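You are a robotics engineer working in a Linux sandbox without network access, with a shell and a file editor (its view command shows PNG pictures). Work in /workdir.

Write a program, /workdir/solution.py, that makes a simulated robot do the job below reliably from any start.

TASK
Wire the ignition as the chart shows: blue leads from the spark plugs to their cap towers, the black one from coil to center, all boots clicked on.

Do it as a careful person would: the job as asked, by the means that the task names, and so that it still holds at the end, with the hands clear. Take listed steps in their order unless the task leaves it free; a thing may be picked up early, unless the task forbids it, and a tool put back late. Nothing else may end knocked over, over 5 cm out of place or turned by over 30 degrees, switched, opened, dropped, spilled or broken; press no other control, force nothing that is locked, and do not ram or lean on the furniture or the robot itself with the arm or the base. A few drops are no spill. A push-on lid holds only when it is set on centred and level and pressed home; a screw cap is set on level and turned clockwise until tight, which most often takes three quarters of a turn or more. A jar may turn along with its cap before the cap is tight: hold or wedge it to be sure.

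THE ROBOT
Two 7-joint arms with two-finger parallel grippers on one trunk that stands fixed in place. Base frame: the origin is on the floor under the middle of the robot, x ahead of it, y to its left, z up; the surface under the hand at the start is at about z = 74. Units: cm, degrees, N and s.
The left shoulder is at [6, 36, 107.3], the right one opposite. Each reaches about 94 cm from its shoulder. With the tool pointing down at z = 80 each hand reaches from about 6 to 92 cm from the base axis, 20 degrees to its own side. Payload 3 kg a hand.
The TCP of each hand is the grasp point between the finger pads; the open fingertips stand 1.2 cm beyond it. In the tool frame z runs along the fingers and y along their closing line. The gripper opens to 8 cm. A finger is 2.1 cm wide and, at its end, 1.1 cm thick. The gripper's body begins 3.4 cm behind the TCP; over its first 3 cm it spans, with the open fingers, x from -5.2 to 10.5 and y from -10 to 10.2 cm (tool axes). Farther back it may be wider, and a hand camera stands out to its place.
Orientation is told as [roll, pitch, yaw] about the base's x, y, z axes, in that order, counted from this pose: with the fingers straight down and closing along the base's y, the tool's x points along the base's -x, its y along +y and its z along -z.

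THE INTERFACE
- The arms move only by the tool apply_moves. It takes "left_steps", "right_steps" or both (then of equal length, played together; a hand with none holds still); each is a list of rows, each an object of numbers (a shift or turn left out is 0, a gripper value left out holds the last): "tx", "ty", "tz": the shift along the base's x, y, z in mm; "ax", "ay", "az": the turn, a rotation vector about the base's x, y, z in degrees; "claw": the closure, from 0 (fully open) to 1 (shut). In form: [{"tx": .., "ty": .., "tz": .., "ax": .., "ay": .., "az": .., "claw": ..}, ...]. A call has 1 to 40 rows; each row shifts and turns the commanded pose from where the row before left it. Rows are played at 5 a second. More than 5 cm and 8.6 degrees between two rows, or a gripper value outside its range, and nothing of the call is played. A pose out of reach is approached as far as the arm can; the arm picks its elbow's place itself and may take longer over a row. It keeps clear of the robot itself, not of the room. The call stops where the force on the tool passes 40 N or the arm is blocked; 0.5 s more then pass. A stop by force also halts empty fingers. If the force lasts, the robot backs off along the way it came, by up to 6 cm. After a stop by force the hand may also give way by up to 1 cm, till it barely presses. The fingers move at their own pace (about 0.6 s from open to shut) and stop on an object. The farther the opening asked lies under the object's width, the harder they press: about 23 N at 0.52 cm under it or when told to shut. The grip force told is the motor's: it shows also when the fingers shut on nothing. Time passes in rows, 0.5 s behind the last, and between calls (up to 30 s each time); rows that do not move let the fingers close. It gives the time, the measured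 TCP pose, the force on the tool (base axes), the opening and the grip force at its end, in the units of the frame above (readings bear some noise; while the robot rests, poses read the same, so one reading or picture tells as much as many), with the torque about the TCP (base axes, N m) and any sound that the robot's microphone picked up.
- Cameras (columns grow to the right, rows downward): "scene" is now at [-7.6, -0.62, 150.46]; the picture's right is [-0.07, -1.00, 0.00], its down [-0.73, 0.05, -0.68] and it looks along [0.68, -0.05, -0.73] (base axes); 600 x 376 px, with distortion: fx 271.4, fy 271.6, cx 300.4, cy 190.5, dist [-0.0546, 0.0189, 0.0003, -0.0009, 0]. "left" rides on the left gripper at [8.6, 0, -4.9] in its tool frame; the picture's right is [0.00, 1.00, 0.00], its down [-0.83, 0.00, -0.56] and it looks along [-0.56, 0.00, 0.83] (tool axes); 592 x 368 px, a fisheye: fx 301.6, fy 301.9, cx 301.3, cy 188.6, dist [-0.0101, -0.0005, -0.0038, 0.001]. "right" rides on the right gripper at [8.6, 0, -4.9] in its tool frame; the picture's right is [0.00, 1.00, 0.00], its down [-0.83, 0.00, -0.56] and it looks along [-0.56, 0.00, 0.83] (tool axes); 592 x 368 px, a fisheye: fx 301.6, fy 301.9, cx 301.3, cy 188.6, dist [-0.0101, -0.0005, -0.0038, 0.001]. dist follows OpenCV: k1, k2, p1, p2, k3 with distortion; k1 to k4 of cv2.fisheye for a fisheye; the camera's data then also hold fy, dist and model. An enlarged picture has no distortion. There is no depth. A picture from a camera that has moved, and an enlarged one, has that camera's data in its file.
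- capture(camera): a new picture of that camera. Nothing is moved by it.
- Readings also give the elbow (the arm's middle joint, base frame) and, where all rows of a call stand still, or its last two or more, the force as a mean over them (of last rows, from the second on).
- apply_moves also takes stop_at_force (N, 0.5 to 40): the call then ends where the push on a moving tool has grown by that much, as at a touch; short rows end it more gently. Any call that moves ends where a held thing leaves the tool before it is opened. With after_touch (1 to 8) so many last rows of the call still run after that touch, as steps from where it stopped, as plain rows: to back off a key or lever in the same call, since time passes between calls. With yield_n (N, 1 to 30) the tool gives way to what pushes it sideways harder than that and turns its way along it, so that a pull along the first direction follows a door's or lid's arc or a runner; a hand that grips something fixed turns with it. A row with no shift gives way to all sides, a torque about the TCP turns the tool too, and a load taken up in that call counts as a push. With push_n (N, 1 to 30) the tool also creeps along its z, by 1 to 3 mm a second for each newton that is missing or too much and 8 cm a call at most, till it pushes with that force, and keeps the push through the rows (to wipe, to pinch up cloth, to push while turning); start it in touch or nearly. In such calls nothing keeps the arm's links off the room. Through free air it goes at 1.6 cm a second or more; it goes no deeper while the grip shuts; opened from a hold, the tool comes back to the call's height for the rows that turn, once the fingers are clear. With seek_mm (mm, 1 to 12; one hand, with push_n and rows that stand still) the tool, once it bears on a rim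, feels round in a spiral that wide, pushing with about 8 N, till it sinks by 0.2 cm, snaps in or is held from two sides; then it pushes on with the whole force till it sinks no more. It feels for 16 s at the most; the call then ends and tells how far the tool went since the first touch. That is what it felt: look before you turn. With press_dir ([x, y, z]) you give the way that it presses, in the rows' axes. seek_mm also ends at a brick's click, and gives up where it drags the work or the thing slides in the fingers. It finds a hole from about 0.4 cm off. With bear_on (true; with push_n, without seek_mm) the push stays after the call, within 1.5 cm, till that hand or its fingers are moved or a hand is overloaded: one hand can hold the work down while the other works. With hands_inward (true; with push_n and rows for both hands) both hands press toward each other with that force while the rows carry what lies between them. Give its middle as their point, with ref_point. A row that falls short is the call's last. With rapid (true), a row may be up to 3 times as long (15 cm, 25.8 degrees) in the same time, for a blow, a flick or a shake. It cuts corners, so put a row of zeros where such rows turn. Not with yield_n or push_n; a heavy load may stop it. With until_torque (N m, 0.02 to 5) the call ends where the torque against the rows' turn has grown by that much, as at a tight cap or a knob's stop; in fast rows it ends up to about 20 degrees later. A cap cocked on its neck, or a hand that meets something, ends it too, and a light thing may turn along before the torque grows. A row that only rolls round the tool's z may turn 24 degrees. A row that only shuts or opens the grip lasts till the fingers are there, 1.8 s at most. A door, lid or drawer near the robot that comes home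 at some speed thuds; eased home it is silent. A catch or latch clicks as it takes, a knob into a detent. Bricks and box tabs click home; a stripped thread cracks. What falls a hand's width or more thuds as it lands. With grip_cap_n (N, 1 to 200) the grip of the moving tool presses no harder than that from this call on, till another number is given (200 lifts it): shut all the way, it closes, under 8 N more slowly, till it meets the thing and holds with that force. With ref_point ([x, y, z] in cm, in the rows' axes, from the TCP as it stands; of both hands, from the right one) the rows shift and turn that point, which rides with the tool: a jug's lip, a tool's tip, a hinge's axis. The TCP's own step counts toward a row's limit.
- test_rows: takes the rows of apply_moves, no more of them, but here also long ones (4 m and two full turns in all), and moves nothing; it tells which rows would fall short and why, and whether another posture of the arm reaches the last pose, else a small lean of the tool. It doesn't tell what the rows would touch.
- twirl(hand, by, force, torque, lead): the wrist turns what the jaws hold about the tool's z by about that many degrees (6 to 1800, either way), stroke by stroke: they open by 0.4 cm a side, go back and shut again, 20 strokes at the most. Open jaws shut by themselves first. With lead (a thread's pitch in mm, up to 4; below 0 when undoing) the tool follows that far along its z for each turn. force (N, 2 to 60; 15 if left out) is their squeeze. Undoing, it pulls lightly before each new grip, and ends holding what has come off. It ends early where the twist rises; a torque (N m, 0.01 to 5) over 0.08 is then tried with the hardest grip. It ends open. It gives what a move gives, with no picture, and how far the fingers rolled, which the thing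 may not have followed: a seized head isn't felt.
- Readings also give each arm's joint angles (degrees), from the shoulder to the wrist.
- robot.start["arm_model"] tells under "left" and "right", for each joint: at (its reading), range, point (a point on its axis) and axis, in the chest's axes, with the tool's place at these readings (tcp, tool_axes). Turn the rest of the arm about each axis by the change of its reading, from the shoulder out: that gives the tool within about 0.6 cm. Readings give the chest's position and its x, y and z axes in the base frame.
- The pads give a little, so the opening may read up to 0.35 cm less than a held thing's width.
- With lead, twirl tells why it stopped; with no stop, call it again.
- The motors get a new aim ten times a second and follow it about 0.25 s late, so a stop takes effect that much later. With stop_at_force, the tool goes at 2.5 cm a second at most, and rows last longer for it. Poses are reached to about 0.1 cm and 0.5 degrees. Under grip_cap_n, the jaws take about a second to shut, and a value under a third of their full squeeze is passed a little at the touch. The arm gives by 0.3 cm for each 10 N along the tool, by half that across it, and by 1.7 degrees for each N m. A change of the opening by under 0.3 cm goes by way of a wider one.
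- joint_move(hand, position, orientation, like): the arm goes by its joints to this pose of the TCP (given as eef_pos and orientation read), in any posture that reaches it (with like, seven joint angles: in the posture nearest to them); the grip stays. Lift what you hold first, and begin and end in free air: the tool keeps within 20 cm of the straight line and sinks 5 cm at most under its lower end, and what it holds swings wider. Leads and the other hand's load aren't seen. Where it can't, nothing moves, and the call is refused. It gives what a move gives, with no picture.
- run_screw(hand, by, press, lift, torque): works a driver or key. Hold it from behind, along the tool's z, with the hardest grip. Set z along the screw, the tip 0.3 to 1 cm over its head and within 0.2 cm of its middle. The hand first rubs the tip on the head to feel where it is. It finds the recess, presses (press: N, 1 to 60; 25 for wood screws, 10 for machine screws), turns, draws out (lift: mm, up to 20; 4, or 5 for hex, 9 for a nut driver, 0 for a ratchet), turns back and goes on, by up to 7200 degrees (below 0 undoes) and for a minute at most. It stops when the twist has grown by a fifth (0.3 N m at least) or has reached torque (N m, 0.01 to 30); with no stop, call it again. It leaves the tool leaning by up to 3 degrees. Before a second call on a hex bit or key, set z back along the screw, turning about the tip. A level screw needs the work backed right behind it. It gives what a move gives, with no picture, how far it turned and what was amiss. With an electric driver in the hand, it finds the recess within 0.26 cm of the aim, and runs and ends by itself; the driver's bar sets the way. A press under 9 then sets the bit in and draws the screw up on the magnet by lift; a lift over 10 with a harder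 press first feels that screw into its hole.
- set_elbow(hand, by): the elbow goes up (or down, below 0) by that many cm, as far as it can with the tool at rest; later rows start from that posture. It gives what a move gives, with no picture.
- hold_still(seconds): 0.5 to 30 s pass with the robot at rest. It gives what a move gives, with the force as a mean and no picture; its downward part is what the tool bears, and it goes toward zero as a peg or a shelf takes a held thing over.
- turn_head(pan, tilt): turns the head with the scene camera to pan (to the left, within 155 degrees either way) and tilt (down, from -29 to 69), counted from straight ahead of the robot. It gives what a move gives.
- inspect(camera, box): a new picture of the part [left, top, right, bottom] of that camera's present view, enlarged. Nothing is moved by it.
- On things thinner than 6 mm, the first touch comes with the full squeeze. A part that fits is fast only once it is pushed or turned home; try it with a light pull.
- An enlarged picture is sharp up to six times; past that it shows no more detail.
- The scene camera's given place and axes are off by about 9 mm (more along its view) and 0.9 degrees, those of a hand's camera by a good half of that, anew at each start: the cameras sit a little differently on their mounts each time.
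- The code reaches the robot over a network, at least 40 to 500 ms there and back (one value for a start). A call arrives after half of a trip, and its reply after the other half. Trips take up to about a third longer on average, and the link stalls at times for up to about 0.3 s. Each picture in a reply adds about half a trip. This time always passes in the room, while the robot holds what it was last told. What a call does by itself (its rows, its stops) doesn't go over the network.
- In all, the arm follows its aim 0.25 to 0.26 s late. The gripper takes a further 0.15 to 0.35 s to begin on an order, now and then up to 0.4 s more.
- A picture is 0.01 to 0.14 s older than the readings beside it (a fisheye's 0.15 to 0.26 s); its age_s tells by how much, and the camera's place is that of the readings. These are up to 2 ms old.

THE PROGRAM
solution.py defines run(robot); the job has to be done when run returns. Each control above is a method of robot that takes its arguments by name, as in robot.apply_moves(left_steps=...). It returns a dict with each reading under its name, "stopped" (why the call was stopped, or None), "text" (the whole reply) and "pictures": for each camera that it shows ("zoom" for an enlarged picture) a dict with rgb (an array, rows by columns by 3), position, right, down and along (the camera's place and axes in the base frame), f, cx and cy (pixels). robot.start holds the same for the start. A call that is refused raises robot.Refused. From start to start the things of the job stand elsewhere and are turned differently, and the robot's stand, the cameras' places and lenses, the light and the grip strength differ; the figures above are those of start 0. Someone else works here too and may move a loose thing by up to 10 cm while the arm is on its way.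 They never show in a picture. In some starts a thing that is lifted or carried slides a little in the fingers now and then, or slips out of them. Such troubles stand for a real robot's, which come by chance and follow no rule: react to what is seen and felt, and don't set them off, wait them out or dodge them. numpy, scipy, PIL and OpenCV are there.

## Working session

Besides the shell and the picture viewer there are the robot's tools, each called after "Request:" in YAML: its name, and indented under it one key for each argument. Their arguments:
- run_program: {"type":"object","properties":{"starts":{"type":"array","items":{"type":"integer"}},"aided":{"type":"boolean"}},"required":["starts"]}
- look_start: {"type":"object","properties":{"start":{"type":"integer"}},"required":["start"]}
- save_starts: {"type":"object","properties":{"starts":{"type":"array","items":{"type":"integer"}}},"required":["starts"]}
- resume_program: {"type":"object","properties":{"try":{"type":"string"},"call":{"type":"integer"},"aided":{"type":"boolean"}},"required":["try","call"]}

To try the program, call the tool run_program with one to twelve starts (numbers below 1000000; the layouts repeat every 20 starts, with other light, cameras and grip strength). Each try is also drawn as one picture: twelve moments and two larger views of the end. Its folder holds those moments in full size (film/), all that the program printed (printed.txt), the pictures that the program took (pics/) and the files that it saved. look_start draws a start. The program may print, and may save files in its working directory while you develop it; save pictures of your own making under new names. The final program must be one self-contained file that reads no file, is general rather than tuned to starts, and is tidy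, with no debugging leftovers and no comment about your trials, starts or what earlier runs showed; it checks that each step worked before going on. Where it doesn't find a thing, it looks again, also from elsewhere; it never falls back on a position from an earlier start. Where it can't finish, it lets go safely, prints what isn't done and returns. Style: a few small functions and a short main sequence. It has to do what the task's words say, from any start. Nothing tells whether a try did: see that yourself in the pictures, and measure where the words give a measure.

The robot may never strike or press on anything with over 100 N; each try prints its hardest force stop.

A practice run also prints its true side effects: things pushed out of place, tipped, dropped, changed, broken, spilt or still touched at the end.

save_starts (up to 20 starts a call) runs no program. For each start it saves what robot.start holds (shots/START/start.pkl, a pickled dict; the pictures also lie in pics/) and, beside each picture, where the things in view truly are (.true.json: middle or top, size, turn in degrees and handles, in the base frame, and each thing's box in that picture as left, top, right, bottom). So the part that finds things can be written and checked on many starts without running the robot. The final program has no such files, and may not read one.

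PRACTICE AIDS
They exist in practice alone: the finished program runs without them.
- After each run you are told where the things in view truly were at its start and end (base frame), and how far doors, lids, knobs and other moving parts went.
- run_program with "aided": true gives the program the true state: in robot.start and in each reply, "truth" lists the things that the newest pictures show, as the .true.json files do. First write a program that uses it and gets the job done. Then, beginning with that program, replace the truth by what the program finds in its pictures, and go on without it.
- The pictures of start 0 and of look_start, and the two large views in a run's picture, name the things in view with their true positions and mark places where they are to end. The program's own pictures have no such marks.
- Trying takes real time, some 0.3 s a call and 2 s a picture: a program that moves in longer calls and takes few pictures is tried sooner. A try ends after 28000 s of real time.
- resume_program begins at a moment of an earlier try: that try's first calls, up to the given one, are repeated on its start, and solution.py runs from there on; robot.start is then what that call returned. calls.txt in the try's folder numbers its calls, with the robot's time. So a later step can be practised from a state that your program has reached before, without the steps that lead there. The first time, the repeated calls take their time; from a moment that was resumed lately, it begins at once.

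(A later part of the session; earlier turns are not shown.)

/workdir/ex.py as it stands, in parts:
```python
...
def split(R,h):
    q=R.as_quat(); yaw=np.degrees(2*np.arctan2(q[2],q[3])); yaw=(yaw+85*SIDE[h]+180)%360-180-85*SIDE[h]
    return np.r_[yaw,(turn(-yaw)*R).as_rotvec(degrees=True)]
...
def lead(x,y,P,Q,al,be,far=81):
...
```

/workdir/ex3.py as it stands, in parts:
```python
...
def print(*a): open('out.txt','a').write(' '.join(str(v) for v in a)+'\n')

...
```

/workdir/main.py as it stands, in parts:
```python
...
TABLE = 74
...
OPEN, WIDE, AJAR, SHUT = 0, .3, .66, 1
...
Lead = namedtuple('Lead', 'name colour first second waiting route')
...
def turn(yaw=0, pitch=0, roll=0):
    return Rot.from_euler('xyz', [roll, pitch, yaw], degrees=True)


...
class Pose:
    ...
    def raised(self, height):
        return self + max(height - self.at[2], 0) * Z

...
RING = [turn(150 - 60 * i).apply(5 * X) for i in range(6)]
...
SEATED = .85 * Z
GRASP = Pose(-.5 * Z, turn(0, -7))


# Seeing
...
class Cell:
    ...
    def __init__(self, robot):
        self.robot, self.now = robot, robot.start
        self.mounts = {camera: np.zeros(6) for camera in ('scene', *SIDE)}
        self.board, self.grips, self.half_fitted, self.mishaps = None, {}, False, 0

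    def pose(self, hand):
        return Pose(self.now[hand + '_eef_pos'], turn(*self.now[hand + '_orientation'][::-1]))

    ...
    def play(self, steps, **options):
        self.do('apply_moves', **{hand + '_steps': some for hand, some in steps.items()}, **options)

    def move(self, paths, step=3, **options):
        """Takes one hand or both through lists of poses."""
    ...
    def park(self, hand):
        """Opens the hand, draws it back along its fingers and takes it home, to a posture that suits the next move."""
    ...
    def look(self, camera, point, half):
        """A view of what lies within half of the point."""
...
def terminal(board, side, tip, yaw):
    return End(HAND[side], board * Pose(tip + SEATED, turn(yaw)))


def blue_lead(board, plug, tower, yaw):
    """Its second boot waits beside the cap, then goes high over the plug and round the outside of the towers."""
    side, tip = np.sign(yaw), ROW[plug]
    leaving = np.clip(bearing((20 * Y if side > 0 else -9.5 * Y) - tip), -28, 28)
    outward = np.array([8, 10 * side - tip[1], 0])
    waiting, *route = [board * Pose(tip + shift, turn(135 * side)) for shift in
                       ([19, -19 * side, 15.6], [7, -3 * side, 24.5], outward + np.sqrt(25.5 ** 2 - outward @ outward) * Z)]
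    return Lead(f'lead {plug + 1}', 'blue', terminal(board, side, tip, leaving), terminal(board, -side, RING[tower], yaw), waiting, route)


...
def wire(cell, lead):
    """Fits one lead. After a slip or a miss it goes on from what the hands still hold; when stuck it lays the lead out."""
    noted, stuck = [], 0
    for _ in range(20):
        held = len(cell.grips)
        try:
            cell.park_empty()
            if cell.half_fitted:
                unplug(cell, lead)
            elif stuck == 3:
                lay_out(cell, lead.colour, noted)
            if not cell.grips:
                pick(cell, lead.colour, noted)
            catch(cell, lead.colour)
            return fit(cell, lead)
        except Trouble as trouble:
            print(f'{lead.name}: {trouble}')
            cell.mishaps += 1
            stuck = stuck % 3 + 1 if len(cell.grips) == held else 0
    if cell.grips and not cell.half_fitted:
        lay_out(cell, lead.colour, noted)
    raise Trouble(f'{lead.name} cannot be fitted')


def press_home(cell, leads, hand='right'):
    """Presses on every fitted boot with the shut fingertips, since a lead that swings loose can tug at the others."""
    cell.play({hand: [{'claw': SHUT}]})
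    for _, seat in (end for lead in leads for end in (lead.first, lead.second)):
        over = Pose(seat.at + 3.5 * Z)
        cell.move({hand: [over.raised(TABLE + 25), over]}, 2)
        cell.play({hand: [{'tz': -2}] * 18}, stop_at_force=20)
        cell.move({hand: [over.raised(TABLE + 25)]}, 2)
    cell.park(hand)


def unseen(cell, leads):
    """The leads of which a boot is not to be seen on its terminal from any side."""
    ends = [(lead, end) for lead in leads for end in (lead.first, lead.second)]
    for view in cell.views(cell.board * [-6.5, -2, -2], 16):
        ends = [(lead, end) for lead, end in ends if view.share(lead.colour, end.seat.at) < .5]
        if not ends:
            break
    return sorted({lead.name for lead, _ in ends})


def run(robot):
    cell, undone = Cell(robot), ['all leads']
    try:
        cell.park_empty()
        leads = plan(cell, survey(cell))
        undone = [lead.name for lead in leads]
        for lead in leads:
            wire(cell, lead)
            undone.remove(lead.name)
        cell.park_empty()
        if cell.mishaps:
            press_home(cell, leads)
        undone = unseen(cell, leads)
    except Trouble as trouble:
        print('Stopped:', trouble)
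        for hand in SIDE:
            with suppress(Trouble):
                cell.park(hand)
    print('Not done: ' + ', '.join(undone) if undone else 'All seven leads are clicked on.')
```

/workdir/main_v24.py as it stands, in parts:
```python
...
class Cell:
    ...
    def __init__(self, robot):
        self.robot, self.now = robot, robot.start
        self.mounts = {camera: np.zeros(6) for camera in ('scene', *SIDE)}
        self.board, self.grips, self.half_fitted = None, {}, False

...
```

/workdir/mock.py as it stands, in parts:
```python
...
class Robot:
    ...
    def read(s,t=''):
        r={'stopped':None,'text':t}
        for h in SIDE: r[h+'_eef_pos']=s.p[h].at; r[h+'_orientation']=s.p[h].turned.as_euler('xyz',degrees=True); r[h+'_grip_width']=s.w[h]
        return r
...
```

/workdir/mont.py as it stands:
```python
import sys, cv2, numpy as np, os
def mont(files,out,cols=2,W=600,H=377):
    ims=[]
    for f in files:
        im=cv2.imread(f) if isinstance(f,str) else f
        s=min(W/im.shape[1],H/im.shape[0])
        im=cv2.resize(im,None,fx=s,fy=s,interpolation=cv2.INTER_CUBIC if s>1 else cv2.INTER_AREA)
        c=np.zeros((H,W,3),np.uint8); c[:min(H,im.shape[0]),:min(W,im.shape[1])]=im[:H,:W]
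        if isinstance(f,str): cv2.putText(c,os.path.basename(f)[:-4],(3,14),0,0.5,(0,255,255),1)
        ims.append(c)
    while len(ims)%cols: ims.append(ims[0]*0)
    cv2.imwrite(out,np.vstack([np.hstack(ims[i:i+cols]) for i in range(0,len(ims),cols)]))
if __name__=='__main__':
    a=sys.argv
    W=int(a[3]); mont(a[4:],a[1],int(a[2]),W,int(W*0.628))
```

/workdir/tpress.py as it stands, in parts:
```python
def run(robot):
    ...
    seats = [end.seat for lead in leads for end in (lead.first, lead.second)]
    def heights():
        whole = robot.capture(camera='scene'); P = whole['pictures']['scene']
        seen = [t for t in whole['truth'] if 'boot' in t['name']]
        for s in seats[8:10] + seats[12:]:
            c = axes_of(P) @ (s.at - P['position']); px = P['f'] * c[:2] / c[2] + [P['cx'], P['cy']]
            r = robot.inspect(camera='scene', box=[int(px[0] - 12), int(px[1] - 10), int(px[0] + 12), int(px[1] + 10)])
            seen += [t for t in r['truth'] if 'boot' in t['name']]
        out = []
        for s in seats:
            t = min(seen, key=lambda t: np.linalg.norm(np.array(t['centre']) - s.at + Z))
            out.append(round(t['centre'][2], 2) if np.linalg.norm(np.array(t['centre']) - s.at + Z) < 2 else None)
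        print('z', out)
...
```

View /workdir/m.jpg

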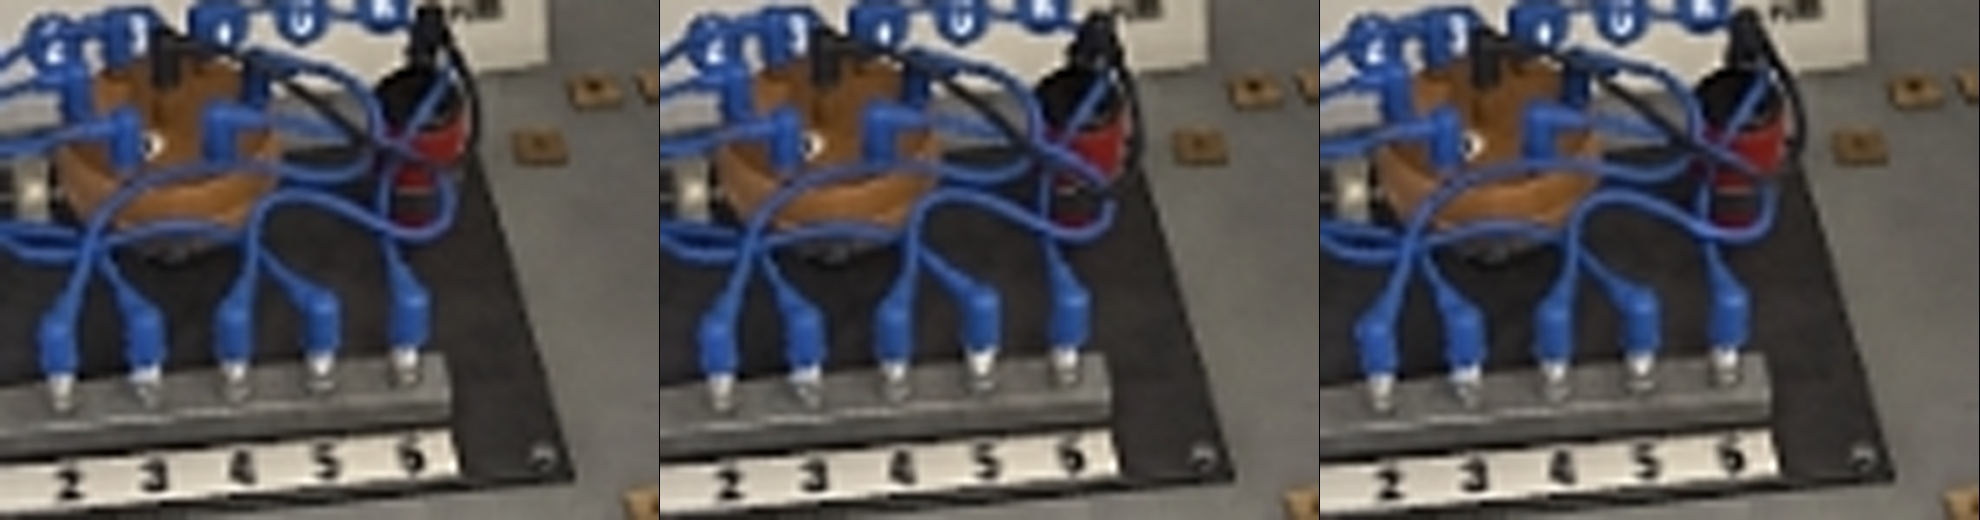

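```bash
cd /workdir && cat wrap.py | head -60; grep -h -i "board" runs/026_*/out.txt runs/027_*/out.txt | grep -v "no " | head -30
```

```text
# ---- dev wrapper ----
import builtins, sys, json, time, traceback
np.set_printoptions(precision=2, suppress=True, linewidth=250)
def log(*a): open('out.txt', 'a').write(' '.join(str(v) for v in a) + '\n')
def print(*a):
    log('PRINT', *a)
    if str(a[0]).startswith(('All', 'Not')): builtins.print(*a)
def callers():
    f, n = sys._getframe(2), []
    while f and f.f_code.co_name not in ('run', 'run0', 'wire'):
        if f.f_code.co_name not in ('do', 'play', 'move', 'carry', 'call', '_do', '_look', '_boot'): n.append(f.f_code.co_name)
        f = f.f_back
    return '<'.join(n)
class Proxy:
    def __init__(s, robot): s.robot, s.start, s.Refused, s.n, s.last = robot, robot.start, robot.Refused, 0, None
    def __getattr__(s, name):
        def call(**kw):
            s.n += 1
            s.last = r = getattr(s.robot, name)(**kw)
            if 'left_eef_pos' in r and name != 'hold_still':
                extra = [l[:200] for l in r['text'].split('\n') if not l.startswith(('left_', 'right_', 'chest', 'head', 'time', 'left joints', 'right joints', 'stops so far')) and 'as was asked' not in l]
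                hs = [h for h in SIDE if h + '_steps' in kw or kw.get('hand') == h]
                log('#%d' % s.n, r['time'], callers(), *[(h[0], r[h + '_eef_pos'], [round(a) for a in r[h + '_orientation']], [round(a) for a in r[h + '_ft_force']], r[h + '_grip_width'], round(r[h + '_grip_force'])) for h in hs], *extra)
            return r
        return call
G = {}
look0, boot0, refine0, adjust0, wire0, run0 = Cell.look, View.boot, View.refine, adjust, wire, run
def _look(s, camera, point, half):
    v = look0(s, camera, point, half); v.truth = s.robot.last.get('truth', []); v.n = s.robot.n; v.cell = s
    json.dump(dict(camera=camera, frame=v.frame.tolist(), mount=list(s.mounts[camera]), point=list(point), who=callers(), truth=v.truth,
                   hand=None if camera == 'scene' else [s.now[camera + '_eef_pos'], s.now[camera + '_orientation'], s.now[camera + '_grip_width']]), open('look_%03d.json' % v.n, 'w'), default=float)
    return v
def _refine(s, *a):
    r = refine0(s, *a); G['fits'].append(r); return r
def _boot(s, guesses, *a, **k):
    G['fits'] = []; t = time.time(); r = boot0(s, guesses, *a, **k)
    score, b = max(G['fits'], key=lambda m: m[0], default=(0, guesses[0])); g = guesses[len(guesses) // 2]
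    d = g.inv() * b; msg = ''
    tr = [t for t in s.truth if 'boot' in t['name'] and np.linalg.norm(t['centre'] - b.at) < 3]
    if tr:
        tr = min(tr, key=lambda t: np.linalg.norm(t['centre'] - b.at)); msg = 'ERR %s true yaw %s tilt %s' % (np.array([.6, 0, -.9]) - b.inv() * np.array(tr['centre']), tr.get('yaw'), tr.get('tilt'))
    log('   FIT', s.n, callers(), s.camera, 'score %.2f' % score, b.at, b.turned.as_euler('xyz', degrees=True).round(), *(('vs guess', d.at, d.turned.as_rotvec(degrees=True).round(1)) if len(guesses) < 40 else ()), msg, '%.1fs' % (time.time() - t))
    im = s.rgb[..., ::-1].copy()
    for c, _ in BOOT: cv2.polylines(im, [cv2.convexHull(np.int32(s.project(b * c) * 16))], True, (0, 255, 0), 1, cv2.LINE_AA, 4)
    cv2.putText(im, '%d %s %.2f' % (s.n, callers().split('<')[0], score), (5, 30), 0, 1, (0, 255, 255), 2)
    cv2.imwrite('fit_%03d.jpg' % s.n, im)
    return r
def adjust(views, board, mounts, parts, reach):
    b, m = adjust0(views, board, mounts, parts, reach); log('   BOARD', b.at - [69.5, -5, 87.25], '%.2f misfit %.2f' % (b.yaw(), m), *mounts.values()); return b, m
def wire(cell, lead):
    log('LEAD', lead.name, lead.first.seat.at, lead.second.seat.at); G['lead'] = lead.name; return wire0(cell, lead)
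cables0 = View.cables
def _cables(s, colour, middle):
    ps = list(cables0(s, colour, middle)); im = s.rgb[..., ::-1].copy()
    for p in ps:
        ok = beside_board(s.cell, p.at) and fits_in(s.cell, s.camera, p)
        cv2.line(im, *[tuple(np.int32(s.project(p * (k * Y))).tolist()) for k in (0, 1)], (0, 255, 0) if ok else (0, 0, 255), 2)
    cv2.imwrite('cab_%03d.jpg' % s.n, im); log('   CABLES', s.n, s.camera, len(ps)); return ps
   BOARD [ 0.1  -0.04 -0.17] -0.02 misfit 0.12 [ 0.19 -0.51  0.94  0.39 -0.22  0.13] [ 0.02 -0.59 -0.01  0.04 -0.18 -0.01] [-0.1  -0.16 -0.18 -0.24 -0.26 -0.14]
   BOARD [ 0.08 -0.07 -0.08] -0.23 misfit 0.25 [ 0.69 -0.74  2.43  0.4  -0.39  0.34] [-0.05 -0.42 -0.05  0.38  0.    0.31] [-0.19 -0.03 -0.26 -0.09 -0.12  0.19]
   BOARD [ 0.08 -0.05 -0.11] -0.09 misfit 0.37 [-0.09 -1.04  1.77  0.14  0.1  -0.55] [ 0.11 -0.44 -0.04  0.31 -0.45  0.11] [-0.13 -0.02 -0.29 -0.12 -0.26 -0.05]
   BOARD [ 0.08 -0.06 -0.1 ] -0.10 misfit 0.66 [-0.17 -1.27  1.71  0.01  0.14 -0.57] [ 0.09 -0.43 -0.05  0.31 -0.41  0.15] [-0.13 -0.01 -0.3  -0.09 -0.27 -0.03]
   BOARD [-0.18 -0.03  0.07] -0.21 misfit 0.13 [-0.11 -0.32  0.03  0.56  0.1  -0.24] [ 0.04 -0.   -0.28 -0.42  0.04  0.19] [ 0.25  0.05  0.82 -0.24  0.28  0.51]
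   BOARD [-0.09  0.   -0.06] 0.11 misfit 0.21 [ 0.56 -0.67  1.74  0.39 -0.28  0.64] [ 0.35  0.06 -0.45 -0.41 -0.38  0.16] [ 0.2  -0.19  0.94 -0.81  0.45  0.22]
   BOARD [-0.08  0.01 -0.09] 0.28 misfit 0.36 [-0.2  -0.69  1.19  0.33  0.21  0.  ] [ 0.3   0.21 -0.51 -0.11 -0.2   0.19] [ 0.22 -0.12  0.88 -0.68  0.38  0.08]
   BOARD [-0.09  0.01 -0.11] 0.25 misfit 0.66 [-0.39 -0.65  1.23  0.35  0.31 -0.  ] [ 0.3   0.19 -0.51 -0.15 -0.19  0.22] [ 0.22 -0.17  0.89 -0.79  0.38  0.1 ]
   BOARD [-0.08  0.1   0.03] 0.49 misfit 0.16 [-0.02  0.31  0.35 -1.06 -0.15  0.31] [ 0.04 -0.02 -0.36 -0.8  -0.01 -0.58] [-0.08  0.16  0.81 -0.07 -0.22 -0.42]
   BOARD [-0.09  0.12 -0.03] 0.64 misfit 0.15 [ 0.11  0.21  0.94 -1.11 -0.2   0.39] [ 0.12 -0.14 -0.73 -1.17  0.   -0.93] [-0.12  0.05  0.92 -0.14 -0.08 -0.66]
   BOARD [-0.09  0.09 -0.04] 0.53 misfit 0.35 [-0.17  0.93  1.02 -0.66 -0.02  0.4 ] [ 0.1   0.01 -0.84 -0.86  0.02 -0.56] [-0.23  0.06  0.89 -0.16  0.09 -0.53]
   BOARD [-0.1   0.08 -0.05] 0.50 misfit 0.61 [-0.17  0.92  1.01 -0.68 -0.01  0.43] [ 0.09 -0.01 -0.85 -0.89  0.01 -0.53] [-0.24  0.05  0.89 -0.15  0.1  -0.5 ]
   BOARD [ 0.01 -0.05 -0.09] -0.25 misfit 0.14 [ 0.05  0.14  0.03 -0.33  0.18  0.21] [-0.05 -0.22  1.29  0.6  -0.04  0.1 ] [-0.33 -0.47  0.15  0.03  0.05 -0.28]
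   BOARD [ 0.03 -0.02 -0.09] 0.10 misfit 0.16 [ 0.02  0.21 -0.08 -0.29  0.21  0.07] [-0.1  -0.36  1.32  0.48  0.16 -0.51] [-0.45 -0.47  0.12  0.05  0.4  -0.5 ]
   BOARD [ 0.04 -0.03 -0.1 ] 0.19 misfit 0.31 [ 0.29  0.51 -0.2  -0.12  0.06  0.08] [-0.11 -0.34  1.31  0.47  0.17 -0.57] [-0.54 -0.4   0.06  0.14  0.6  -0.52]
   BOARD [ 0.04 -0.03 -0.11] 0.23 misfit 0.58 [ 0.37  0.49 -0.2  -0.12  0.01  0.06] [-0.12 -0.34  1.31  0.48  0.2  -0.61] [-0.54 -0.41  0.05  0.1   0.62 -0.57]
   BOARD [-0.01  0.11  0.05] 0.03 misfit 0.08 [ 0.05 -0.01  0.1  -0.02  0.22 -0.54] [ 0.01  0.15  0.43 -0.36  0.01 -0.11] [ 0.1  -0.17  0.28 -0.24 -0.35  0.22]
   BOARD [ 0.02  0.09 -0.02] -0.08 misfit 0.16 [ 0.45 -0.3   1.78 -0.23 -0.08  0.16] [ 0.04  0.14  0.49 -0.31 -0.11 -0.02] [ 0.14 -0.3   0.31 -0.44 -0.49  0.41]
   BOARD [0.01 0.08 0.01] -0.01 misfit 0.29 [ 0.13 -1.2   1.01 -0.77  0.16 -0.22] [ 0.05  0.19  0.45 -0.28 -0.16  0.01] [ 0.13 -0.16  0.26 -0.17 -0.49  0.38]
   BOARD [0.01 0.09 0.  ] -0.00 misfit 0.54 [ 0.22 -1.16  1.01 -0.74  0.1  -0.21] [ 0.06  0.18  0.46 -0.29 -0.16 -0.  ] [ 0.14 -0.16  0.26 -0.18 -0.49  0.36]
   BOARD [ 0.02 -0.16 -0.01] -0.43 misfit 0.11 [ 0.16 -0.18 -0.29  0.6   0.39 -0.39] [ 0.17 -0.07  0.29 -0.2  -0.38 -0.23] [ 0.19  0.11  0.6  -0.2   0.27  0.75]
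   BOARD [ 0.04 -0.07 -0.08] 0.04 misfit 0.14 [ 0.17 -0.1  -0.41  0.6   0.37 -0.93] [ 0.11 -0.07  0.4  -0.06  0.02 -0.5 ] [ 0.18  0.04  0.63 -0.37  0.44  0.24]
   BOARD [ 0.04 -0.07 -0.09] 0.04 misfit 0.34 [ 0.36  0.22 -0.71  0.79  0.27 -0.9 ] [ 0.27 -0.13  0.4  -0.23 -0.46 -0.57] [ 0.2   0.04  0.58 -0.41  0.4   0.28]
   BOARD [ 0.04 -0.06 -0.11] 0.10 misfit 0.55 [ 0.43  0.28 -0.75  0.82  0.22 -0.95] [ 0.29 -0.15  0.4  -0.25 -0.47 -0.63] [ 0.21  0.03  0.58 -0.43  0.43  0.22]
   BOARD [ 0.13  0.05 -0.07] -0.97 misfit 0.19 [-0.19 -0.21  0.19  0.16 -0.16  0.26] [-0.08 -0.95  0.02 -0.13  0.32  0.66] [-0.   -0.91 -0.96  0.18  0.28 -0.85]
   BOARD [ 0.01  0.09 -0.26] 0.16 misfit 0.17 [-0.22 -0.29  0.82  0.01 -0.04 -0.53] [-0.14 -1.35  0.01 -0.74  0.31 -0.75] [ 0.55 -1.23 -1.24 -0.86 -0.06 -0.21]
   BOARD [ 0.01  0.03 -0.13] 0.01 misfit 0.37 [-0.99 -0.85  0.62 -0.27  0.43 -0.52] [-0.06 -1.13 -0.13 -0.43  0.07 -0.5 ] [ 0.31 -0.72 -1.58  0.1   0.4   0.02]
   BOARD [ 0.02  0.03 -0.11] -0.05 misfit 0.68 [-1.17 -0.89  0.59 -0.28  0.53 -0.5 ] [-0.04 -1.1  -0.13 -0.41  0.06 -0.47] [ 0.28 -0.66 -1.61  0.16  0.44  0.08]
   BOARD [ 0.12  0.01 -0.19] -1.09 misfit 0.20 [-0.41  0.06 -0.08 -0.03 -0.27 -0.05] [-0.04 -0.11 -0.05 -0.18  0.12 -0.41] [ 0.2  -0.25 -0.6  -0.31 -0.21 -0.02]
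   BOARD [ 0.01  0.01 -0.16] -0.08 misfit 0.26 [-0.48 -0.09  0.71 -0.14 -0.18 -0.21] [-0.21 -0.14 -0.15 -0.33  0.43 -1.02] [ 0.45 -0.11 -1.31 -0.61 -0.39 -0.08]
```

```bash
cd /workdir && for f in runs/02[3-7]_*/out.txt; do grep BOARD $f | tail -1 | cut -c10-30; done | sort -u | awk '{gsub(/[\[\]]/," "); print $3}' | sort -n | tr '\n' ' '
python3 - <<'E'
s=open('/workdir/main.py').read()
old=s[s.index("def press_home("):s.index("def unseen(")]
new='''def is_home(cell, seat, hand='right'):
    """Presses on a boot with the shut fingertips, harder if it stands proud, and tells whether it is down on its seat."""
    over = Pose(seat.at + 3.5 * Z)
    cell.move({hand: [cell.pose(hand).raised(TABLE + 25), over.raised(TABLE + 25)]}, 2)
    for force in (20, 35):
        cell.move({hand: [over]}, 2)
        cell.play({hand: [{'tz': -2}] * 22}, stop_at_force=force)
        if abs(cell.pose(hand).at[2] - seat.at[2] - PRESSED) < .3:
            return True
    return False


'''
open('/workdir/t_new.py','w').write(new)
t=open('/workdir/tpress.py').read()
t=t[:t.index("    heights()\n    play")]+'''    hand = 'right'
    def shot(n):
        v = cell.look('scene', seats[13].at, 5); cv2.imwrite(f'coil_{n}.png', v.rgb[..., ::-1])
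    shot(0)
    cell.play({hand: [{'claw': SHUT}]})
    for k, force in enumerate((20, 35, 35)):
        seat = seats[13]; over = Pose(seat.at + 3.5 * Z)
        cell.move({hand: [over.raised(TABLE + 25), over]}, 2)
        cell.play({hand: [{'tz': -2}] * 24}, stop_at_force=force)
        print(force, cell.now['right_eef_pos'], cell.now['right_ft_force'], [l[:90] for l in cell.now['text'].split('\\n') if 'stopped' in l or 'heard' in l])
        cell.move({hand: [over.raised(TABLE + 25)]}, 2)
        cell.park(hand); shot(k + 1); cell.play({hand: [{'claw': SHUT}]})
'''
open('/workdir/solution.py','w').write(s+t)
E
python3 -c "import solution; print('ok')"
```

```text
-0.11 -0.11 -0.11 -0.11 -0.1 -0.08 -0.08 -0.08 -0.07 -0.06 -0.06 -0.06 -0.05 -0.05 -0.05 -0.05 -0.05 -0.04 -0.04 -0.04 -0.04 -0.03 -0.03 -0.02 -0.02 0. ok
```

Request:
resume_program:
  try: "028_start141"
  call: 505
  aided: true

```text
start 141: the program ran to its end; ended at 784 s after 34 calls; force stops 0; side effects: none; picture: runs/034_start141/film.png
truly, at the start (base frame, cm): blue spark lead middle [64.0, 16.5, 75.6]; blue lead boot middle [80.4, 16.5, 76.3], turned 180.0 degrees; blue lead boot middle [47.6, 16.5, 76.3], turned 0.0 degrees; blue spark lead middle [64.0, 21.3, 75.6]; blue lead boot middle [80.4, 21.3, 76.3], turned 180.0 degrees; blue lead boot middle [47.6, 21.3, 76.3], turned 0.0 degrees; blue spark lead middle [64.0, 26.1, 75.6]; blue lead boot middle [80.4, 26.1, 76.3], turned 180.0 degrees; blue lead boot middle [47.6, 26.1, 76.3], turned 0.0 degrees; blue spark lead middle [64.0, 30.9, 75.6]; blue lead boot middle [80.4, 30.9, 76.3], turned 180.0 degrees; blue lead boot middle [47.6, 30.9, 76.3], turned 0.0 degrees; blue spark lead middle [64.0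, -33.8, 75.6]; blue lead boot middle [80.4, -33.8, 76.3], turned 180.0 degrees; blue lead boot middle [47.6, -33.8, 76.3], turned 0.0 degrees; blue spark lead middle [64.0, -38.6, 75.6]
truly, at the end (base frame, cm): blue spark lead middle [64.0, -8.6, 85.1]; blue lead boot middle [56.0, 1.6, 82.0], turned -23.0 degrees; blue lead boot middle [69.3, -10.6, 87.1], turned -103.0 degrees; blue spark lead middle [63.2, -0.4, 83.8]; blue lead boot middle [69.3, 0.6, 87.1], turned 105.0 degrees; blue lead boot middle [56.0, -11.5, 81.9], turned 34.0 degrees; blue spark lead middle [69.1, -16.9, 85.3]; blue lead boot middle [56.1, -16.4, 81.9], turned 8.0 degrees; blue lead boot middle [74.0, -8.1, 87.1], turned -79.0 degrees; blue spark lead middle [67.2, 3.7, 83.3]; blue lead boot middle [73.7, -1.9, 87.1], turned 102.0 degrees; blue lead boot middle [56.1, -2.5, 81.9], turned 23.0 degrees; blue spark lead middle [62.2, -13.8, 84.7]; blue lead boot middle [65.0, -8.1, 87.1], turned -104.0 degrees; blue lead boot middle [56.0, -7.5, 82.0], turned -21.0 degrees; blue spark lead middle [65.3, 7.8, 85.5]
20 [70.65, -19.32, 91.05] [-0.4, 0.1, 2.2] ['stopped in row 13 (right hand): the force on the tool changed by as much as was asked; the']
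35 [70.76, -19.37, 90.64] [-1.7, -0.6, 3.9] ['stopped in row 19 (right hand): the force on the tool changed by as much as was asked; the']
35 [70.68, -19.43, 90.6] [0.4, -0.1, 1.8] ['stopped in row 19 (right hand): the force on the tool changed by as much as was asked; the']
```

```bash
cd /workdir && python3 -c "
from mont import mont
mont([f'runs/034_start141/coil_{n}.png' for n in range(4)],'m.jpg',2,700,440)"
```

```text
(no output)
```

View /workdir/m.jpg

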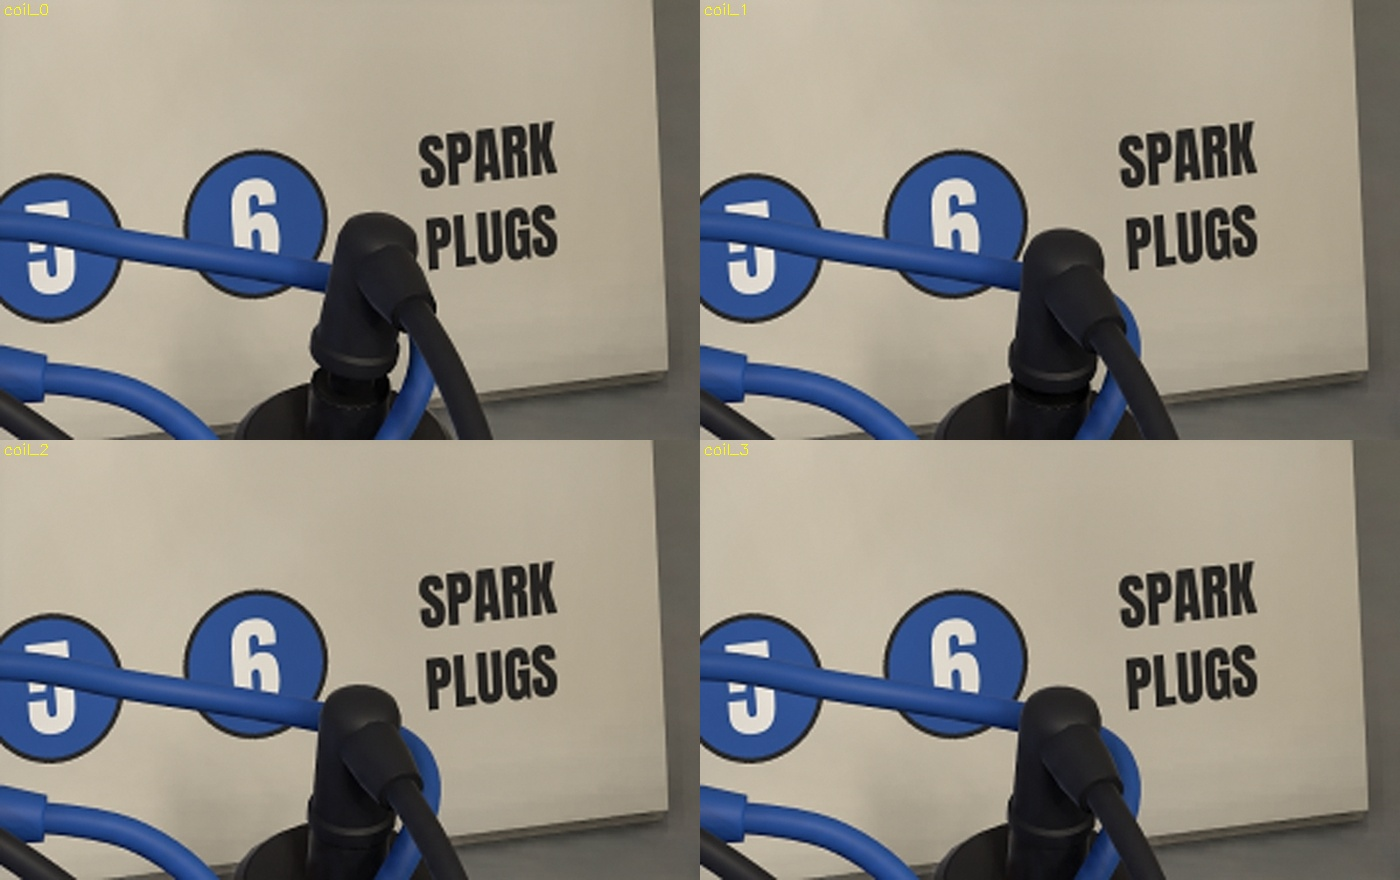

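```bash
cd /workdir && python3 - <<'E'
s=open('main.py').read()
def rep(a,b):
    global s
    assert s.count(a)==1,a
    s=s.replace(a,b)
old=s[s.index("def press_home("):s.index("def unseen(")]
rep(old,'''def press_home(cell, hand, seat):
    """Presses on a boot with the shut fingertips, harder if it stands proud. Tells whether it is down on its seat."""
    over = Pose(seat.at + 3.5 * Z)
    cell.move({hand: [over.raised(TABLE + 25)]}, 2)
    for force in (20, 35):
        cell.move({hand: [over]}, 2)
        cell.play({hand: [{'tz': -2}] * 22}, stop_at_force=force)
        proud = cell.pose(hand).at[2] - seat.at[2] - ON_TOP
        if proud < .15:
            break
    cell.move({hand: [over.raised(TABLE + 25)]}, 2)
    return abs(proud) < .3


def unseated(cell, leads, hand='right'):
    """Presses all boots home, since a tug at a cable can raise them. Returns the leads of those that stay off their seats."""
    cell.play({hand: [{'claw': SHUT}]})
    names = {lead.name for lead in leads for end in (lead.first, lead.second) if not press_home(cell, hand, end.seat)}
    cell.park(hand)
    return names


''')
rep("self.board, self.grips, self.half_fitted, self.mishaps = None, {}, False, 0","self.board, self.grips, self.half_fitted = None, {}, False")
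rep("            cell.mishaps += 1\n","")
rep("    return sorted({lead.name for lead, _ in ends})\n","    return {lead.name for lead, _ in ends}\n")
rep("""        undone = [lead.name for lead in leads]
""","""        undone = [lead.name for lead in leads] + ['the last check']
""")
rep("""        if cell.mishaps:
            press_home(cell, leads)
        undone = unseen(cell, leads)
""","""        undone = sorted(unseated(cell, leads) | unseen(cell, leads))
""")
rep("GRASP = Pose(-.5 * Z, turn(0, -7))\n","GRASP = Pose(-.5 * Z, turn(0, -7))\nON_TOP = 1.9  # the TCP's height over a boot's elbow when the shut fingertips rest on it\n")
open('main.py','w').write(s)
E
cp main.py solution.py && cp main.py main_v26.py && python3 -c "import solution; print('ok')" && python3 mock.py 2>&1 | tail -3; python3 -m pyflakes main.py 2>&1 | head; tail -62 main.py; awk '{ if (length($0) > 135) print FNR": "length($0) }' main.py
```

```text
ok
coil lead left [69.5 -5.  90. ] -110 [ 70.5 -19.5  88.8] 180
Not done: coil lead, lead 1, lead 2, lead 3, lead 4, lead 5, lead 6
319 2716
python3.13: No module named pyflakes
                lay_out(cell, lead.colour, noted)
            if not cell.grips:
                pick(cell, lead.colour, noted)
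            catch(cell, lead.colour)
            return fit(cell, lead)
        except Trouble as trouble:
            print(f'{lead.name}: {trouble}')
            stuck = stuck % 3 + 1 if len(cell.grips) == held else 0
    if cell.grips and not cell.half_fitted:
        lay_out(cell, lead.colour, noted)
    raise Trouble(f'{lead.name} cannot be fitted')


def press_home(cell, hand, seat):
    """Presses on a boot with the shut fingertips, harder if it stands proud. Tells whether it is down on its seat."""
    over = Pose(seat.at + 3.5 * Z)
    cell.move({hand: [over.raised(TABLE + 25)]}, 2)
    for force in (20, 35):
        cell.move({hand: [over]}, 2)
        cell.play({hand: [{'tz': -2}] * 22}, stop_at_force=force)
        proud = cell.pose(hand).at[2] - seat.at[2] - ON_TOP
        if proud < .15:
            break
    cell.move({hand: [over.raised(TABLE + 25)]}, 2)
    return abs(proud) < .3


def unseated(cell, leads, hand='right'):
    """Presses all boots home, since a tug at a cable can raise them. Returns the leads of those that stay off their seats."""
    cell.play({hand: [{'claw': SHUT}]})
    names = {lead.name for lead in leads for end in (lead.first, lead.second) if not press_home(cell, hand, end.seat)}
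    cell.park(hand)
    return names


def unseen(cell, leads):
    """The leads of which a boot is not to be seen on its terminal from any side."""
    ends = [(lead, end) for lead in leads for end in (lead.first, lead.second)]
    for view in cell.views(cell.board * [-6.5, -2, -2], 16):
        ends = [(lead, end) for lead, end in ends if view.share(lead.colour, end.seat.at) < .5]
        if not ends:
            break
    return {lead.name for lead, _ in ends}


def run(robot):
    cell, undone = Cell(robot), ['all leads']
    try:
        cell.park_empty()
        leads = plan(cell, survey(cell))
        undone = [lead.name for lead in leads] + ['the last check']
        for lead in leads:
            wire(cell, lead)
            undone.remove(lead.name)
        cell.park_empty()
        undone = sorted(unseated(cell, leads) | unseen(cell, leads))
    except Trouble as trouble:
        print('Stopped:', trouble)
        for hand in SIDE:
            with suppress(Trouble):
                cell.park(hand)
    print('Not done: ' + ', '.join(undone) if undone else 'All seven leads are clicked on.')
452: 138
```

```bash
cd /workdir && python3 - <<'E'
s=open('main.py').read()
a="""    return Lead(f'lead {plug + 1}', 'blue', terminal(board, side, tip, leaving), terminal(board, -side, RING[tower], yaw), waiting, route)
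"""
b="""    ends = terminal(board, side, tip, leaving), terminal(board, -side, RING[tower], yaw)
    return Lead(f'lead {plug + 1}', 'blue', *ends, waiting, route)
"""
assert s.count(a)==1
open('main.py','w').write(s.replace(a,b))
E
cp main.py solution.py && cp main.py main_v26.py && python3 -c "import solution; print('ok')" && python3 mock.py 2>&1 | tail -3
```

```text
ok
coil lead left [69.5 -5.  90. ] -110 [ 70.5 -19.5  88.8] 180
Not done: coil lead, lead 1, lead 2, lead 3, lead 4, lead 5, lead 6
319 2716
```

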